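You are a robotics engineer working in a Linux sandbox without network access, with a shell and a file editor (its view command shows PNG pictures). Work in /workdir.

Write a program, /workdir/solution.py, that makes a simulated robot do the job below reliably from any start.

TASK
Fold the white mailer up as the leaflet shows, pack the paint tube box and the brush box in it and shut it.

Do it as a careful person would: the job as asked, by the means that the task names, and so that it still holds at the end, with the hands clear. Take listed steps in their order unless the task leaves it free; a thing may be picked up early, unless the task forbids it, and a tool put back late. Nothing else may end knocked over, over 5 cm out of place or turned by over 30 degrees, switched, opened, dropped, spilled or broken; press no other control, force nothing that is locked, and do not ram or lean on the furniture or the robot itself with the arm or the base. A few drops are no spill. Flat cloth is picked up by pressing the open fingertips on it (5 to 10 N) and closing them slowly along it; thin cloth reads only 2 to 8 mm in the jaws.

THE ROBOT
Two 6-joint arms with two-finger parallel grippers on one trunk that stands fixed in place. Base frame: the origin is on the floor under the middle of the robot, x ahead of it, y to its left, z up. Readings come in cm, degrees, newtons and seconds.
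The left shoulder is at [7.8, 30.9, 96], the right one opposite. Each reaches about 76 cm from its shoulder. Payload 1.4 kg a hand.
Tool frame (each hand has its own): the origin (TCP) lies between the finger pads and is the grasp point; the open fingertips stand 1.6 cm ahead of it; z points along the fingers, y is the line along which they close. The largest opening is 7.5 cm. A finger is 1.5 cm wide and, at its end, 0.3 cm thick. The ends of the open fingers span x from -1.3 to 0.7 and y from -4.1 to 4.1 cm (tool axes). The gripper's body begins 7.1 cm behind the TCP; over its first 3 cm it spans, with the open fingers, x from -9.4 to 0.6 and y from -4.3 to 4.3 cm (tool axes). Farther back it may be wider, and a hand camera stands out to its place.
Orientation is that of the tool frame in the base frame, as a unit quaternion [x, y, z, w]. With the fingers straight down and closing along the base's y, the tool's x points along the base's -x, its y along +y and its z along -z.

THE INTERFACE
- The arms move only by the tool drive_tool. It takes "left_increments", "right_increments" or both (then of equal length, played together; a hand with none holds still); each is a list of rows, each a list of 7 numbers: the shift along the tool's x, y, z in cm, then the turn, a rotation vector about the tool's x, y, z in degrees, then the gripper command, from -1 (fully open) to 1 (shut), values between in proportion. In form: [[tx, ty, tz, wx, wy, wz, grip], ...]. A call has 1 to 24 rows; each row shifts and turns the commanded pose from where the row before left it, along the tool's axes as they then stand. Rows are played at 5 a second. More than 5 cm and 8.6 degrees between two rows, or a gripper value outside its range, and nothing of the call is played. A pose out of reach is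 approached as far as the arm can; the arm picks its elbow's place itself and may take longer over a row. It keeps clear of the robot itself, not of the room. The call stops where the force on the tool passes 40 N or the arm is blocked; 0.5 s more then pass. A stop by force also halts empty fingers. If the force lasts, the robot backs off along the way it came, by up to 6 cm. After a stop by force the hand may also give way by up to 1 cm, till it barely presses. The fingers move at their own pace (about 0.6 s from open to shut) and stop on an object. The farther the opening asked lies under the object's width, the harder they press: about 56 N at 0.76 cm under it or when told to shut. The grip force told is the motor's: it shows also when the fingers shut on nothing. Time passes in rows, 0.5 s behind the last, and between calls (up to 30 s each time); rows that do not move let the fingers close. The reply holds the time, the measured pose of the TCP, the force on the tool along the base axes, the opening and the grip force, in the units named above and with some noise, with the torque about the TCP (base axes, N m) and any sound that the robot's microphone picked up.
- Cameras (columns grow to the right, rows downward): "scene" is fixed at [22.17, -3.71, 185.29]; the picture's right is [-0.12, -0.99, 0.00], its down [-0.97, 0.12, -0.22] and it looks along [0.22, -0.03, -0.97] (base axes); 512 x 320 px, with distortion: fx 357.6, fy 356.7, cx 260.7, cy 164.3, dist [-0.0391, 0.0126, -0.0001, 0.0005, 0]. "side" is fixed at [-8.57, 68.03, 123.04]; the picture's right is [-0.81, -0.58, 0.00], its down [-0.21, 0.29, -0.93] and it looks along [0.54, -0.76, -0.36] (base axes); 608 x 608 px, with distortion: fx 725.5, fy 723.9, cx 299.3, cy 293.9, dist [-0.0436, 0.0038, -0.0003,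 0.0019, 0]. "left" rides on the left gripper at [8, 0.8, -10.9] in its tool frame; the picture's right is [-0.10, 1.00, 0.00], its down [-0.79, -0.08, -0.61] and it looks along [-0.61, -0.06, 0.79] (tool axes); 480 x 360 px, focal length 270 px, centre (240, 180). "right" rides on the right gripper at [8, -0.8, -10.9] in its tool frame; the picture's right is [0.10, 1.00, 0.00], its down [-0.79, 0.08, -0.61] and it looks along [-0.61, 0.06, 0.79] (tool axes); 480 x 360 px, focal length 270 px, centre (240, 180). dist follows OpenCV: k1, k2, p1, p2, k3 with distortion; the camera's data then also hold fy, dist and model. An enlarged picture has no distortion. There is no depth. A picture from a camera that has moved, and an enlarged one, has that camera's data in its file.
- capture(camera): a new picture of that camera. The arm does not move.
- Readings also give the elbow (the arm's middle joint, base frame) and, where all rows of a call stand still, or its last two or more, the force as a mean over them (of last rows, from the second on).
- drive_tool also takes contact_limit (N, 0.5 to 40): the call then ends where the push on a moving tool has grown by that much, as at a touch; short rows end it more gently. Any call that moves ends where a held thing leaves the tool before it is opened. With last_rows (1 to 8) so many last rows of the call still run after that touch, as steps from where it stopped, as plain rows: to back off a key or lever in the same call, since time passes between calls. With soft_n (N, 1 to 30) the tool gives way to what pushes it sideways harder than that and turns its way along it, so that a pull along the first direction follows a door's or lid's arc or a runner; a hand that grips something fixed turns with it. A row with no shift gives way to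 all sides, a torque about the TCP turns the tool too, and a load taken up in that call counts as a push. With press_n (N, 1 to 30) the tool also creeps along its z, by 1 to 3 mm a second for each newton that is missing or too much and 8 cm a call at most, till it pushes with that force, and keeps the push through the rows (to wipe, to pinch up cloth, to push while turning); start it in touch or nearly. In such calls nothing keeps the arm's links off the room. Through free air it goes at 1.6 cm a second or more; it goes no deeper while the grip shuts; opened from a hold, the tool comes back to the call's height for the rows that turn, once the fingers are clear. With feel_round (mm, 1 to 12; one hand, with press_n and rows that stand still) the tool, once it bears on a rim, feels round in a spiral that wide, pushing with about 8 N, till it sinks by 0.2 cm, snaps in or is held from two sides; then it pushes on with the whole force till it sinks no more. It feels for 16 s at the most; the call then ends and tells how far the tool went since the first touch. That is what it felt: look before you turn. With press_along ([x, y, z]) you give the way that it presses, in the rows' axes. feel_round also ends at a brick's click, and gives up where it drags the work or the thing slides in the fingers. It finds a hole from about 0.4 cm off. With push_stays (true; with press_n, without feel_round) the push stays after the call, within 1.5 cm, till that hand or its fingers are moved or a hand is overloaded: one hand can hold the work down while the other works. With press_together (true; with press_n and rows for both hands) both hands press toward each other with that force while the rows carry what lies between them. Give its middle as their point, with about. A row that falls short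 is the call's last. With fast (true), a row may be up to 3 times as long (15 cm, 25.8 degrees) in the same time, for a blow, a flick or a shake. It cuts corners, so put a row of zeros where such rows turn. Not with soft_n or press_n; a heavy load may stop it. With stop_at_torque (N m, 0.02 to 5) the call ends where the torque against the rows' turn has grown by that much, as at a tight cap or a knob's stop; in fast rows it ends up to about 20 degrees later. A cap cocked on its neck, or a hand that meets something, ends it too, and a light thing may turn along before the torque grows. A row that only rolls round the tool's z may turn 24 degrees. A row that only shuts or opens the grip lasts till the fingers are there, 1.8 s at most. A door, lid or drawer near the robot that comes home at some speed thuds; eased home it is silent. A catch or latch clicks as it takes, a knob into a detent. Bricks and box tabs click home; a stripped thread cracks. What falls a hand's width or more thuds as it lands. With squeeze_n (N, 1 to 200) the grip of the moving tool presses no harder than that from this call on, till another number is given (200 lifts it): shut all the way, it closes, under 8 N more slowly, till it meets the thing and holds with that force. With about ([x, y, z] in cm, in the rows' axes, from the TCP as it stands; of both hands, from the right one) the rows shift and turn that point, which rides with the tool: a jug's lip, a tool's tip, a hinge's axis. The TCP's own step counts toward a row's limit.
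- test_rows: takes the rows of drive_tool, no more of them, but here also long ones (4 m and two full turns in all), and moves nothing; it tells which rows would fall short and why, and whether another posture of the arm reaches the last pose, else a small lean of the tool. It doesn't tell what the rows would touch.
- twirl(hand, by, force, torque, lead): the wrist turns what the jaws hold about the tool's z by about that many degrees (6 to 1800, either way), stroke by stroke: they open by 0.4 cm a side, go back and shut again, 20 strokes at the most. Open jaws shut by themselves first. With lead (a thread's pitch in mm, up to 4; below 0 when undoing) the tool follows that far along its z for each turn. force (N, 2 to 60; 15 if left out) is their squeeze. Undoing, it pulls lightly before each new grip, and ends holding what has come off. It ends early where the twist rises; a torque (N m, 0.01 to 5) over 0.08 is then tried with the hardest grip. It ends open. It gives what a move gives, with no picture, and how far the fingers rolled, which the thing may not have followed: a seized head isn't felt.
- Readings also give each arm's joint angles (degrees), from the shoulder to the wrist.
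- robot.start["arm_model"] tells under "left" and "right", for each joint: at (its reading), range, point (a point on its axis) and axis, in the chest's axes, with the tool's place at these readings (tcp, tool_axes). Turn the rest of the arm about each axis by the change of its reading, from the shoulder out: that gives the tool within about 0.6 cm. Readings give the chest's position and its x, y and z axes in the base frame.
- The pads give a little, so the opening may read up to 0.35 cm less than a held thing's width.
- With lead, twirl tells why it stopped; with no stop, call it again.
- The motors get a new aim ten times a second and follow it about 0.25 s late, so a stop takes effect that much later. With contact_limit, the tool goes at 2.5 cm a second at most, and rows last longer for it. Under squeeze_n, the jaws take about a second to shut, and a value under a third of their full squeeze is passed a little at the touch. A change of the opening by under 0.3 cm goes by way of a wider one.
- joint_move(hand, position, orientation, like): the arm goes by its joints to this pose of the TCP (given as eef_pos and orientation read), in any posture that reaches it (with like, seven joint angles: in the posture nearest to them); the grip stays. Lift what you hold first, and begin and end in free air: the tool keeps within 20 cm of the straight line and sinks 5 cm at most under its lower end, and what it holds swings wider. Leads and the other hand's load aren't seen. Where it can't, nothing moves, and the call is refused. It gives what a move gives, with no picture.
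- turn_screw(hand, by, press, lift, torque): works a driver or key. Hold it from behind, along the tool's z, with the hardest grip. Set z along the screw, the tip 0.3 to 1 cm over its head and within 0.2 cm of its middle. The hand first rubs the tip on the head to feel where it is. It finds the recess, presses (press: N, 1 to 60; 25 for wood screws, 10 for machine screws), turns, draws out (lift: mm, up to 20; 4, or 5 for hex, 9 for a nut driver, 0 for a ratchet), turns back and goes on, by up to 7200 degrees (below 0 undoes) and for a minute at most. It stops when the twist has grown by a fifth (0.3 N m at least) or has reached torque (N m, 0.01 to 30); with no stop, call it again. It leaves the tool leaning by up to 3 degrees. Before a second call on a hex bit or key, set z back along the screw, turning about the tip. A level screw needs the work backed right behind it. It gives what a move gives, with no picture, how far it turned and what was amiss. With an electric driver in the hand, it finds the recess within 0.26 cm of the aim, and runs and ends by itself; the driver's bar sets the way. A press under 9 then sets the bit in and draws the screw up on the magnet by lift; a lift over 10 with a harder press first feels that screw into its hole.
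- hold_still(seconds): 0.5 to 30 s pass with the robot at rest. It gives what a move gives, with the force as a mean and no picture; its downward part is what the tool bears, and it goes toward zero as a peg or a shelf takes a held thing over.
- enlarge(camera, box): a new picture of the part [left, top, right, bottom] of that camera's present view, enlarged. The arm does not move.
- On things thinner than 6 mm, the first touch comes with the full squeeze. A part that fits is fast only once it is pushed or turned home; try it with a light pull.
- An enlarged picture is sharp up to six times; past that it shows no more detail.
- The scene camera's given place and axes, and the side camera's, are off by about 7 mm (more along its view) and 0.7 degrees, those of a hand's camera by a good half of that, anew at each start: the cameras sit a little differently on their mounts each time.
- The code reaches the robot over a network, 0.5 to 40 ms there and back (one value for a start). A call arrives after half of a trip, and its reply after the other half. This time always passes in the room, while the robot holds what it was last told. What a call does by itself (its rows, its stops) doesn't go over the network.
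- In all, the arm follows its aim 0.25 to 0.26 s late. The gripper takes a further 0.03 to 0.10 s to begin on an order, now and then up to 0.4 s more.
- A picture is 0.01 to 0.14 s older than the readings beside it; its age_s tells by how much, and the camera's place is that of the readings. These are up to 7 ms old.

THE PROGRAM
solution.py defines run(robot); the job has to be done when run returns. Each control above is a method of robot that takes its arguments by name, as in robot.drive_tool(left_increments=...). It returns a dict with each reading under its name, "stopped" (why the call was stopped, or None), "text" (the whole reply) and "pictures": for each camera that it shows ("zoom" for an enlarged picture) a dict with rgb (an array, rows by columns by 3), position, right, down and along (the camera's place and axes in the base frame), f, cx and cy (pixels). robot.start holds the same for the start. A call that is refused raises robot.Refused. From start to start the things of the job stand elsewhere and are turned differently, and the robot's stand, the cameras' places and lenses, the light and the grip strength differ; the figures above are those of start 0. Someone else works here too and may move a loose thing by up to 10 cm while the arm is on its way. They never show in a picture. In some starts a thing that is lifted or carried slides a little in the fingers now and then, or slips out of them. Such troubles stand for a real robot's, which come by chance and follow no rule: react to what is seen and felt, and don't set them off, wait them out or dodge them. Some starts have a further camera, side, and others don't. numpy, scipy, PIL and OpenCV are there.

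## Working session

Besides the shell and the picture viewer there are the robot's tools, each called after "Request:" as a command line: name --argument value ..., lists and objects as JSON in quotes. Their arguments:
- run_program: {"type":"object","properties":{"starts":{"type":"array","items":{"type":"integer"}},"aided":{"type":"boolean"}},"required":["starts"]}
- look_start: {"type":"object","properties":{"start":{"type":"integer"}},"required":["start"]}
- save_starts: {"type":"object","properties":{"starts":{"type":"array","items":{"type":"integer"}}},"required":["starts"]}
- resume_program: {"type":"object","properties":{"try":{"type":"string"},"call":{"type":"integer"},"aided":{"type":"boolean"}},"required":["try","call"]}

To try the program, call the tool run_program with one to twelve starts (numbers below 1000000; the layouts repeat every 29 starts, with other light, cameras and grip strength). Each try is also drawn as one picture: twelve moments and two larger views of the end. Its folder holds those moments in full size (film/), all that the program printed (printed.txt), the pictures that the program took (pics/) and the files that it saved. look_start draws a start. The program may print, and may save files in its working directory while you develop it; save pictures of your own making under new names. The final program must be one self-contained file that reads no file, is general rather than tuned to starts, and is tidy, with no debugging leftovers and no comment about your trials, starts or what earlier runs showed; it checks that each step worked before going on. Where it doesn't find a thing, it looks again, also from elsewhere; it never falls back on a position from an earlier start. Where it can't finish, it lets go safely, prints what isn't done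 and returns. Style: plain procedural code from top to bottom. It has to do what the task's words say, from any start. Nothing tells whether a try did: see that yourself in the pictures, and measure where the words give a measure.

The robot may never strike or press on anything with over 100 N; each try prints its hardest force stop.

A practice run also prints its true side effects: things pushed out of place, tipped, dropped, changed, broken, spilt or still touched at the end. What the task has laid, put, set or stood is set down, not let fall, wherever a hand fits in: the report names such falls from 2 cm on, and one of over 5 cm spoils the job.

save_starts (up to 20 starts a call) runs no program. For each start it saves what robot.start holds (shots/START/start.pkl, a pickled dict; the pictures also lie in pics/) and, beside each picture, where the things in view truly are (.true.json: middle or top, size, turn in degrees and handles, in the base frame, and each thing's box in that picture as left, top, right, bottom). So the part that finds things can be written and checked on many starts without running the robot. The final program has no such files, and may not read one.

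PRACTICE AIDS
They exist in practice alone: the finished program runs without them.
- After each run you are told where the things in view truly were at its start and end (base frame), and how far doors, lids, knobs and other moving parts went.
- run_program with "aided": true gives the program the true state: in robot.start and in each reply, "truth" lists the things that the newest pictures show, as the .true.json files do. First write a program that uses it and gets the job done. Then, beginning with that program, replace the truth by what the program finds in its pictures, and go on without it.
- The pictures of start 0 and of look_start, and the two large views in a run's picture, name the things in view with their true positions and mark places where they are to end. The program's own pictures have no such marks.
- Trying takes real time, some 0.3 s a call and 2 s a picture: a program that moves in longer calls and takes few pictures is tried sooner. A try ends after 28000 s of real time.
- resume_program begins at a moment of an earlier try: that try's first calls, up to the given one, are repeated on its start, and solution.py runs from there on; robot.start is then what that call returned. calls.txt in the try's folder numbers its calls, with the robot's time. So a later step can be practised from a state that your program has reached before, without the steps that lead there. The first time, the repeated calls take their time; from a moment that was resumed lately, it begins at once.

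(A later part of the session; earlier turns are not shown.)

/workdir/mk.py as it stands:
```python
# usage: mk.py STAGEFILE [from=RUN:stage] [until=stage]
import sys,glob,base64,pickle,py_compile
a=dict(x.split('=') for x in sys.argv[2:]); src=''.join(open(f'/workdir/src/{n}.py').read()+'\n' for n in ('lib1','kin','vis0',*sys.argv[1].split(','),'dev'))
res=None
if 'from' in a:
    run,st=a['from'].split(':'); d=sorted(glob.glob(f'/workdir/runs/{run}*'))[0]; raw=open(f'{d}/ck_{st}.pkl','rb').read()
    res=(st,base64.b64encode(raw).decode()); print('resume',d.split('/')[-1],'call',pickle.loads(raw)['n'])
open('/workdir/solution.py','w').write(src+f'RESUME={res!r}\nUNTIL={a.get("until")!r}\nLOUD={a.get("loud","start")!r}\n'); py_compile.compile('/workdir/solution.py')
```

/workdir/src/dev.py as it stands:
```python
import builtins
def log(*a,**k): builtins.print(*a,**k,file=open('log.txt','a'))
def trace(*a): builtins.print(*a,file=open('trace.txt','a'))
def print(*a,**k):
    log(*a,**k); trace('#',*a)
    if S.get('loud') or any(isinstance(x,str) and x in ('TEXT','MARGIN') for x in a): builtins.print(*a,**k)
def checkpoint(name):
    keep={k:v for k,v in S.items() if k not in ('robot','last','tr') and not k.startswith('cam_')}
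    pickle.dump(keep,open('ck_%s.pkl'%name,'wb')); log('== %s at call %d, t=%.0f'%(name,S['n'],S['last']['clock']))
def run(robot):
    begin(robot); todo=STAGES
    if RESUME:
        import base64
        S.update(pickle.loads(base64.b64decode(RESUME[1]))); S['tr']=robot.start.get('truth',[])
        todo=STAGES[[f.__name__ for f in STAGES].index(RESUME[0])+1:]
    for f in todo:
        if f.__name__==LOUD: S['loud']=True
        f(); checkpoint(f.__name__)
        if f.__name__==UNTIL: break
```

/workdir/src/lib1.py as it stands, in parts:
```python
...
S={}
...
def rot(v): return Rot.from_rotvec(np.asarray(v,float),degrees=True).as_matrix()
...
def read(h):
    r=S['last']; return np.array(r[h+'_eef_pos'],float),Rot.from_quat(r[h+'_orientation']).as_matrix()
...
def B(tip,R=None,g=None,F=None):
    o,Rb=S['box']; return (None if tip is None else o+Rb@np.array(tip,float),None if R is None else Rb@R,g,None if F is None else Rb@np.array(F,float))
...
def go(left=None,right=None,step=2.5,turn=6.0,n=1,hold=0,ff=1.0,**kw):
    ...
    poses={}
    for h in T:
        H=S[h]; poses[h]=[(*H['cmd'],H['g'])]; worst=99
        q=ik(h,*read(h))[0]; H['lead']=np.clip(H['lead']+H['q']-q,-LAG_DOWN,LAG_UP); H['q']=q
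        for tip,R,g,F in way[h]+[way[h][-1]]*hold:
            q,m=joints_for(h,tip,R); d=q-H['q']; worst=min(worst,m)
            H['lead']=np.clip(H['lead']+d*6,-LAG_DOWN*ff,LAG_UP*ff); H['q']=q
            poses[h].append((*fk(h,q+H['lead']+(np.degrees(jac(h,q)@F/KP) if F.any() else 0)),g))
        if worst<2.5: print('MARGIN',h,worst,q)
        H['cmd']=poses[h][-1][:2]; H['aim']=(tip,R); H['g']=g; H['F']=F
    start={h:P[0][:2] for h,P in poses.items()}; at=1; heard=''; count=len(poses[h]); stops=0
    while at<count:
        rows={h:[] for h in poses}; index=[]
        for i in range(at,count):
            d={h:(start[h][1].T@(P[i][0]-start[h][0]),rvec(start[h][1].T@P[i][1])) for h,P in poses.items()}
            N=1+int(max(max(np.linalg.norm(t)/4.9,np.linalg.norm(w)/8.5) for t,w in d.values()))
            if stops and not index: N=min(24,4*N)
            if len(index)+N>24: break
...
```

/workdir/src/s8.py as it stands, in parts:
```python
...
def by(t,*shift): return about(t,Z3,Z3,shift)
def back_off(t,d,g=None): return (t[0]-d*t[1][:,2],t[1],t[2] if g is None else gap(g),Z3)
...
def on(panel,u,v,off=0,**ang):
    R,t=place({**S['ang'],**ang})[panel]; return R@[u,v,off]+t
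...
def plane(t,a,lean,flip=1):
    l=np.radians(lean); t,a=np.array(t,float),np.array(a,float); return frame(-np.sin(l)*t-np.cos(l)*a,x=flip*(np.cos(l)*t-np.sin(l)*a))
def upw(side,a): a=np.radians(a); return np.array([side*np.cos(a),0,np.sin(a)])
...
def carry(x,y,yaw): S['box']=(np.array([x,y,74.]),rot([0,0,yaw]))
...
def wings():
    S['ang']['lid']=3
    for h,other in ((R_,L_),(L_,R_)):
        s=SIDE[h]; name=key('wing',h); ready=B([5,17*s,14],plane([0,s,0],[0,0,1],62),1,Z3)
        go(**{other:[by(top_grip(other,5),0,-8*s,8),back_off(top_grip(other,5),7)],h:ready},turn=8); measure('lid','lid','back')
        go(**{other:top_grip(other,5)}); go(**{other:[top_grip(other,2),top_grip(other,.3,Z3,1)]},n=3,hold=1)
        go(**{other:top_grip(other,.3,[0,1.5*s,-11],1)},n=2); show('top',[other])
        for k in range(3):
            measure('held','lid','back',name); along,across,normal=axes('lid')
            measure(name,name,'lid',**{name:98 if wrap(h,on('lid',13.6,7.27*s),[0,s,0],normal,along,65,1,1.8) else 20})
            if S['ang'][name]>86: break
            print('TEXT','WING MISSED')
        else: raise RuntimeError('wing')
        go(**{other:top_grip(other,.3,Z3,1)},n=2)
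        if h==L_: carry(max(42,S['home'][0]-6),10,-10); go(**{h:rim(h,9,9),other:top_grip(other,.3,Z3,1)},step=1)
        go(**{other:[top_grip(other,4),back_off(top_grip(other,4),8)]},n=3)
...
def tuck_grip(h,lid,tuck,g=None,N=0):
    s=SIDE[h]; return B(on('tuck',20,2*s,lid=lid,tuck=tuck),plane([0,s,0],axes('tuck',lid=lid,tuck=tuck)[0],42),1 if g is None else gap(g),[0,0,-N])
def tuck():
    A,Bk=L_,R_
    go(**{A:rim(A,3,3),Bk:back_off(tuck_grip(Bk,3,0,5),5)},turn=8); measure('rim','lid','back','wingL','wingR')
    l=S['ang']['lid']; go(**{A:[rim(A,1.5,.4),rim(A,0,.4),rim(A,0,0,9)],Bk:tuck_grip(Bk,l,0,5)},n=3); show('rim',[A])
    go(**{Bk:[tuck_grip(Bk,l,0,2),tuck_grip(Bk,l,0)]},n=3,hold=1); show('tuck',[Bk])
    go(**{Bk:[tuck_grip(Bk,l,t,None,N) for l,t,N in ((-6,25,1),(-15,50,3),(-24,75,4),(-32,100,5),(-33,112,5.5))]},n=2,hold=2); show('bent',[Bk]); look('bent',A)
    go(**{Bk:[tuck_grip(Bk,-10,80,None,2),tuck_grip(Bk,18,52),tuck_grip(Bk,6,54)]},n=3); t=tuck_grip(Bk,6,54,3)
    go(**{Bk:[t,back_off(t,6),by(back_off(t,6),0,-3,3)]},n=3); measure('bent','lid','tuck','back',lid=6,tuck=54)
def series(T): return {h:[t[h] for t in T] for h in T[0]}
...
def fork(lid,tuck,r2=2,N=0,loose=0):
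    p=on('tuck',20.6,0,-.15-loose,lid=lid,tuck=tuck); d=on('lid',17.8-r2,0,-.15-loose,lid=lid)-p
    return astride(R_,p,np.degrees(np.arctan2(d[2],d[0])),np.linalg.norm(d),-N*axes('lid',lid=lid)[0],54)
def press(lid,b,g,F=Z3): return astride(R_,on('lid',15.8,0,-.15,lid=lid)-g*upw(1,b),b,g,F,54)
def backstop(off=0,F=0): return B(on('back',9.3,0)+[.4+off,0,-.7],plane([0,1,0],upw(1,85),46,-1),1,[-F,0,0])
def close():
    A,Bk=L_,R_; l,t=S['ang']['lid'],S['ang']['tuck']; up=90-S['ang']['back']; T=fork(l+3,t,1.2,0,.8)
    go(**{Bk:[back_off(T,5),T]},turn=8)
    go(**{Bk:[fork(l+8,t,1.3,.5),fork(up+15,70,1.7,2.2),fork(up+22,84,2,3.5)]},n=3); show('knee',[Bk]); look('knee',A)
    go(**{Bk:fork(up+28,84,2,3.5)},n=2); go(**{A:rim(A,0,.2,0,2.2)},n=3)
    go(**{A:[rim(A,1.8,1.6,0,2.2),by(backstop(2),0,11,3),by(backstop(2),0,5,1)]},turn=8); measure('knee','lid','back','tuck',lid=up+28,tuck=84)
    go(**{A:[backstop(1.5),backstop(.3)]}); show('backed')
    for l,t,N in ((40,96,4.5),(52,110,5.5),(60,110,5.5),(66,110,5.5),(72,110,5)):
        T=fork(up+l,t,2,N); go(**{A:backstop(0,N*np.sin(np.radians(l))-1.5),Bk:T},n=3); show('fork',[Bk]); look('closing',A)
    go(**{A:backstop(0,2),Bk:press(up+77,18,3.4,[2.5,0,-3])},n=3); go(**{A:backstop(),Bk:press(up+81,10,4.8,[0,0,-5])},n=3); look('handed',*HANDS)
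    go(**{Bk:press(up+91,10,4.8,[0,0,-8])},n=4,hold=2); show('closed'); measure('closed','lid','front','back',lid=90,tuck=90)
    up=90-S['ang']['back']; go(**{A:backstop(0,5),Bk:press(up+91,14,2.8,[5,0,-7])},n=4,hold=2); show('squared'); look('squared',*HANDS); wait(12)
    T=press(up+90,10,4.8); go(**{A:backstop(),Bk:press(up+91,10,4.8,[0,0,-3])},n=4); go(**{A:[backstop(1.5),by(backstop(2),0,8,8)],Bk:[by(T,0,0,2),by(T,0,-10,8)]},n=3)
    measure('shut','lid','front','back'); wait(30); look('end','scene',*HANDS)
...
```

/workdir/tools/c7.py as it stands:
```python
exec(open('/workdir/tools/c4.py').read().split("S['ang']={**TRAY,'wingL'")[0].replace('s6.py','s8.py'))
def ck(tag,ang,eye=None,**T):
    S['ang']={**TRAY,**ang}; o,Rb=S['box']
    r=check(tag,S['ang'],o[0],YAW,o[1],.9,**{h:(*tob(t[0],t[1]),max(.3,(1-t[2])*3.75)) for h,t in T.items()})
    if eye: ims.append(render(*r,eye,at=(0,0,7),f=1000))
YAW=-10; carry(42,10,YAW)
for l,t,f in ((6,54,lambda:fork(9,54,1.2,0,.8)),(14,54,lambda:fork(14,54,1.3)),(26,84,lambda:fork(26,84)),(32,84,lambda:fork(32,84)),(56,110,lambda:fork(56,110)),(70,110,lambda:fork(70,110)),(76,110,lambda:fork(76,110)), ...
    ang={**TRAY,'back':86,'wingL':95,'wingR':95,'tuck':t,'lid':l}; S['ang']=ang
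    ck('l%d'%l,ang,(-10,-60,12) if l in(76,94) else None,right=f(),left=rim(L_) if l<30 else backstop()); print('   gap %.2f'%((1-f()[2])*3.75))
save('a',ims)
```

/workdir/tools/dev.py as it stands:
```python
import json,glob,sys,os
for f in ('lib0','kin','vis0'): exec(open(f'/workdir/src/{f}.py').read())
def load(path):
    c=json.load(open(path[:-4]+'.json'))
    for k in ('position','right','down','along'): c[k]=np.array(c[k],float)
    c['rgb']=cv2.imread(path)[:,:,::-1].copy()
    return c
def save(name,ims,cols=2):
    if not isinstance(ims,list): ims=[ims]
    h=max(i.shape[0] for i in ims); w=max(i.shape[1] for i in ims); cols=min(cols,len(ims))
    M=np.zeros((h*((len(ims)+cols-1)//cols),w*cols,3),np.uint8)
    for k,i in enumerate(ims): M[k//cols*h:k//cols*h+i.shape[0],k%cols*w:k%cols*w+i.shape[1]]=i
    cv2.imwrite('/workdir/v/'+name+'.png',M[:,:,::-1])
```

```bash
cd /workdir && python3 - <<'E'
s=open('src/s8.py').read()
s=s.replace("return B(on('back',9.3,0)+[.4+off,0,-.7],plane([0,1,0],upw(1,85),46,-1),1,[-F,0,0])","return B(on('back',9.3,4.6)+[.55+off,0,-.9],rot([0,0,-6])@plane([0,1,0],upw(1,86),40,-1),1,[-F,0,0])")
s=s.replace("p=on('tuck',20.6,0,","p=on('tuck',20.6,3,").replace("d=on('lid',17.8-r2,0,","d=on('lid',17.8-r2,3,").replace("on('lid',15.8,0,-.15,lid=lid)-g","on('lid',15.8,2.5,-.15,lid=lid)-g")
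s=s.replace("carry(max(42,S['home'][0]-6),10,-10)","carry(max(40.5,S['home'][0]-7.5),6,-5)")
open('src/s8.py','w').write(s)
E
sed -i "s/YAW=-10; carry(42,10,YAW)/YAW=-5; carry(41,6,YAW)/" tools/c7.py; python3 mk.py aid,s8 loud=none && python3 tools/dry.py 0 2 && python3 tools/c7.py | grep -v gap | sed -E 's/tab.*\| l room/l room/; s/\(f[^)]*\)//g'
```

```text
start 0 [41.1 -4.9] rows 1399 calls 225
   side2:0 hh 1.4 wrists
   close:2 reach 0.0 r [24, 77, 14, 86, 23, -35]
start 2 [48.6  7.9] rows 1398 calls 225
   crease:4 table 0.3 r
   crease:6 table 0.3 r
   close:2 reach 0.0 r [23, 78, 14, 86, 23, -35]
l6 | r room -3.8 l room 13.4 tab 5.9 fearL:0.6 outerL:0.2 topL:-0.1 innerL:-0.1 | hh 6.6 body/f+1_0
l14 | r room 5.0 l room 13.4 tab 5.9 fearL:0.6 outerL:0.2 topL:-0.1 innerL:-0.1 | hh 6.2 body/f+1_0
l26 | r room 13.4 l room 13.4 tab 5.9 fearL:0.6 outerL:0.2 topL:-0.1 innerL:-0.1 | hh 5.3 body/f+1_0
l32 | r room 14.8 l room 11.1 tab 3.7 back:-0.0 lid:0.0 bearL:0.2 outerL:0.3 topL:0.7 innerL:0.8 wingL:0.3 | hh 2.1 cam/f-1_2
l56 | r room 15.1 l room 11.1 tab 3.7 back:-0.0 lid:0.1 bearL:0.2 outerL:0.3 topL:0.7 innerL:0.8 wingL:0.4 | hh 4.8 f+1_0/f-1_0
l70 | r room 11.3 l room 11.1 tab 3.7 back:-0.0 lid:0.1 bearL:0.2 outerL:0.3 topL:0.7 innerL:0.8 wingL:0.4 | hh 4.8 f+1_0/f-1_0
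l76 | r room 9.4 l room 11.1 tab 3.7 back:-0.0 lid:0.1 bearL:0.2 outerL:0.3 topL:0.7 innerL:0.8 wingL:0.4 | hh 4.8 f+1_0/f-1_0
l81 | r room 16.1 l room 11.1 tab 3.7 back:-0.0 lid:0.1 bearL:0.2 outerL:0.3 topL:0.7 innerL:0.8 wingL:0.5 | hh 5.5 f+1_0/f-1_0
l85 | r room 17.2 l room 11.1 tab 3.7 back:-0.0 lid:0.1 bearL:0.2 outerL:0.3 topL:0.7 innerL:0.8 wingL:0.5 | hh 5.8 cam/f-1_3
l94 | r room 17.0 l room 11.1 tab 3.7 back:-0.0 lid:0.1 bearL:0.2 outerL:0.3 topL:0.7 innerL:0.8 wingL:0.5 | hh 6.1 cam/body
```

```bash
cd /workdir && python3 - <<'E'
s=open('src/s8.py').read()
s=s.replace("np.degrees(np.arctan2(d[2],d[0])),np.linalg.norm(d)","max(-42,np.degrees(np.arctan2(d[2],d[0]))),np.linalg.norm(d)")
s=s.replace("carry(max(40.5,S['home'][0]-7.5),6,-5)","carry(max(40.5,S['home'][0]-7.5),7,-7)")
s=s.replace("tuck_grip(Bk,18,52),tuck_grip(Bk,6,54)]},n=3); t=tuck_grip(Bk,6,54,3)","tuck_grip(Bk,28,52),tuck_grip(Bk,11,54)]},n=3); t=tuck_grip(Bk,11,54,3)").replace("lid=6,tuck=54)","lid=10,tuck=54)")
s=s.replace("go(**{Bk:[back_off(T,5),T]},turn=8)","go(**{Bk:[by(T,-.5,-3,3.5),T]},turn=8)").replace("[fork(l+8,t,1.3,.5),fork(up+15,70,1.7,2.2),fork(up+22,84,2,3.5)]","[fork(l+6,t,1.3,.5),fork(up+18,70,1.7,2.2),fork(up+23,84,2,3.5)]")
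open('src/s8.py','w').write(s)
E
python3 mk.py aid,s8 loud=none && python3 tools/dry.py 0 2 7; sed -i "s/if S.get('loud') or any(isinstance(x,str) and x in ('TEXT','MARGIN') for x in a): builtins.print(\*a,\*\*k)/if (S.get('loud') or any(isinstance(x,str) and x in ('TEXT','MARGIN') for x in a)) and S.setdefault('said',0)<7: S['said']+=1; builtins.print(' '.join(map(str,a))[:90])/" src/dev.py; python3 - <<'E'
s=open('/workdir/src/dev.py').read()
s=s.replace("        f(); checkpoint(f.__name__)","""        try: f()
        except Exception as e:
            import traceback; log(traceback.format_exc()); builtins.print('FAILED',f.__name__,repr(e)); return
        checkpoint(f.__name__)""")
open('/workdir/src/dev.py','w').write(s)
s=open('/workdir/src/lib1.py').read()
s=s.replace("        if worst<2.5: print('MARGIN',h,worst,q)\n","        if worst<1: print('MARGIN',h,worst,q)\n        if worst<-25 and not S.get('dry'): raise RuntimeError('out of reach')\n")
open('/workdir/src/lib1.py','w').write(s)
E
python3 mk.py aid,s8 loud=none && python3 tools/dry.py 0
```

```text
start 0 [41.1 -4.9] rows 1399 calls 225
   side2:0 hh 1.4 wrists
start 2 [48.6  7.9] rows 1398 calls 225
   crease:4 table 0.3 r
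   crease:6 table 0.3 r
start 7 [28.4  5. ] rows 1423 calls 231
   side2:0 hh 1.2 wrists
start 0 [41.1 -4.9] rows 1399 calls 225
   side2:0 hh 1.4 wrists
```

```bash
cd /workdir && ls && ls src tools && wc -l src/*.py solution.py && cat mk.py
```

```text
__pycache__
b.sh
l.sh
mk.py
p.sh
pics
runs
shots
solution.py
src
start0
tools
v
src:
aid.py
dev.py
e1.py
e2.py
e3.py
e4.py
e5.py
kin.py
lib0.py
lib1.py
s1.py
s2.py
s3.py
s4.py
s5.py
s6.py
s7.py
s8.py
vis0.py
x1.py
x2.py

tools:
an1.py
an2.py
c1.py
c2.py
c3.py
c4.py
c5.py
c6.py
c7.py
dev.py
dry.py
dv.py
f1.py
geo.py
leaf.json
lf.py
mont.py
ortho.py
top.py
    47 src/aid.py
    22 src/dev.py
    27 src/e1.py
    23 src/e2.py
    17 src/e3.py
    28 src/e4.py
    18 src/e5.py
    23 src/kin.py
   105 src/lib0.py
   173 src/lib1.py
    73 src/s1.py
   155 src/s2.py
   199 src/s3.py
   246 src/s4.py
   281 src/s5.py
   307 src/s6.py
   317 src/s7.py
   291 src/s8.py
   124 src/vis0.py
     3 src/x1.py
    11 src/x2.py
   689 solution.py
  3179 total
# usage: mk.py STAGEFILE [from=RUN:stage] [until=stage]
import sys,glob,base64,pickle,py_compile
a=dict(x.split('=') for x in sys.argv[2:]); src=''.join(open(f'/workdir/src/{n}.py').read()+'\n' for n in ('lib1','kin','vis0',*sys.argv[1].split(','),'dev'))
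res=None
if 'from' in a:
    run,st=a['from'].split(':'); d=sorted(glob.glob(f'/workdir/runs/{run}*'))[0]; raw=open(f'{d}/ck_{st}.pkl','rb').read()
    res=(st,base64.b64encode(raw).decode()); print('resume',d.split('/')[-1],'call',pickle.loads(raw)['n'])
open('/workdir/solution.py','w').write(src+f'RESUME={res!r}\nUNTIL={a.get("until")!r}\nLOUD={a.get("loud","start")!r}\n'); py_compile.compile('/workdir/solution.py')
```

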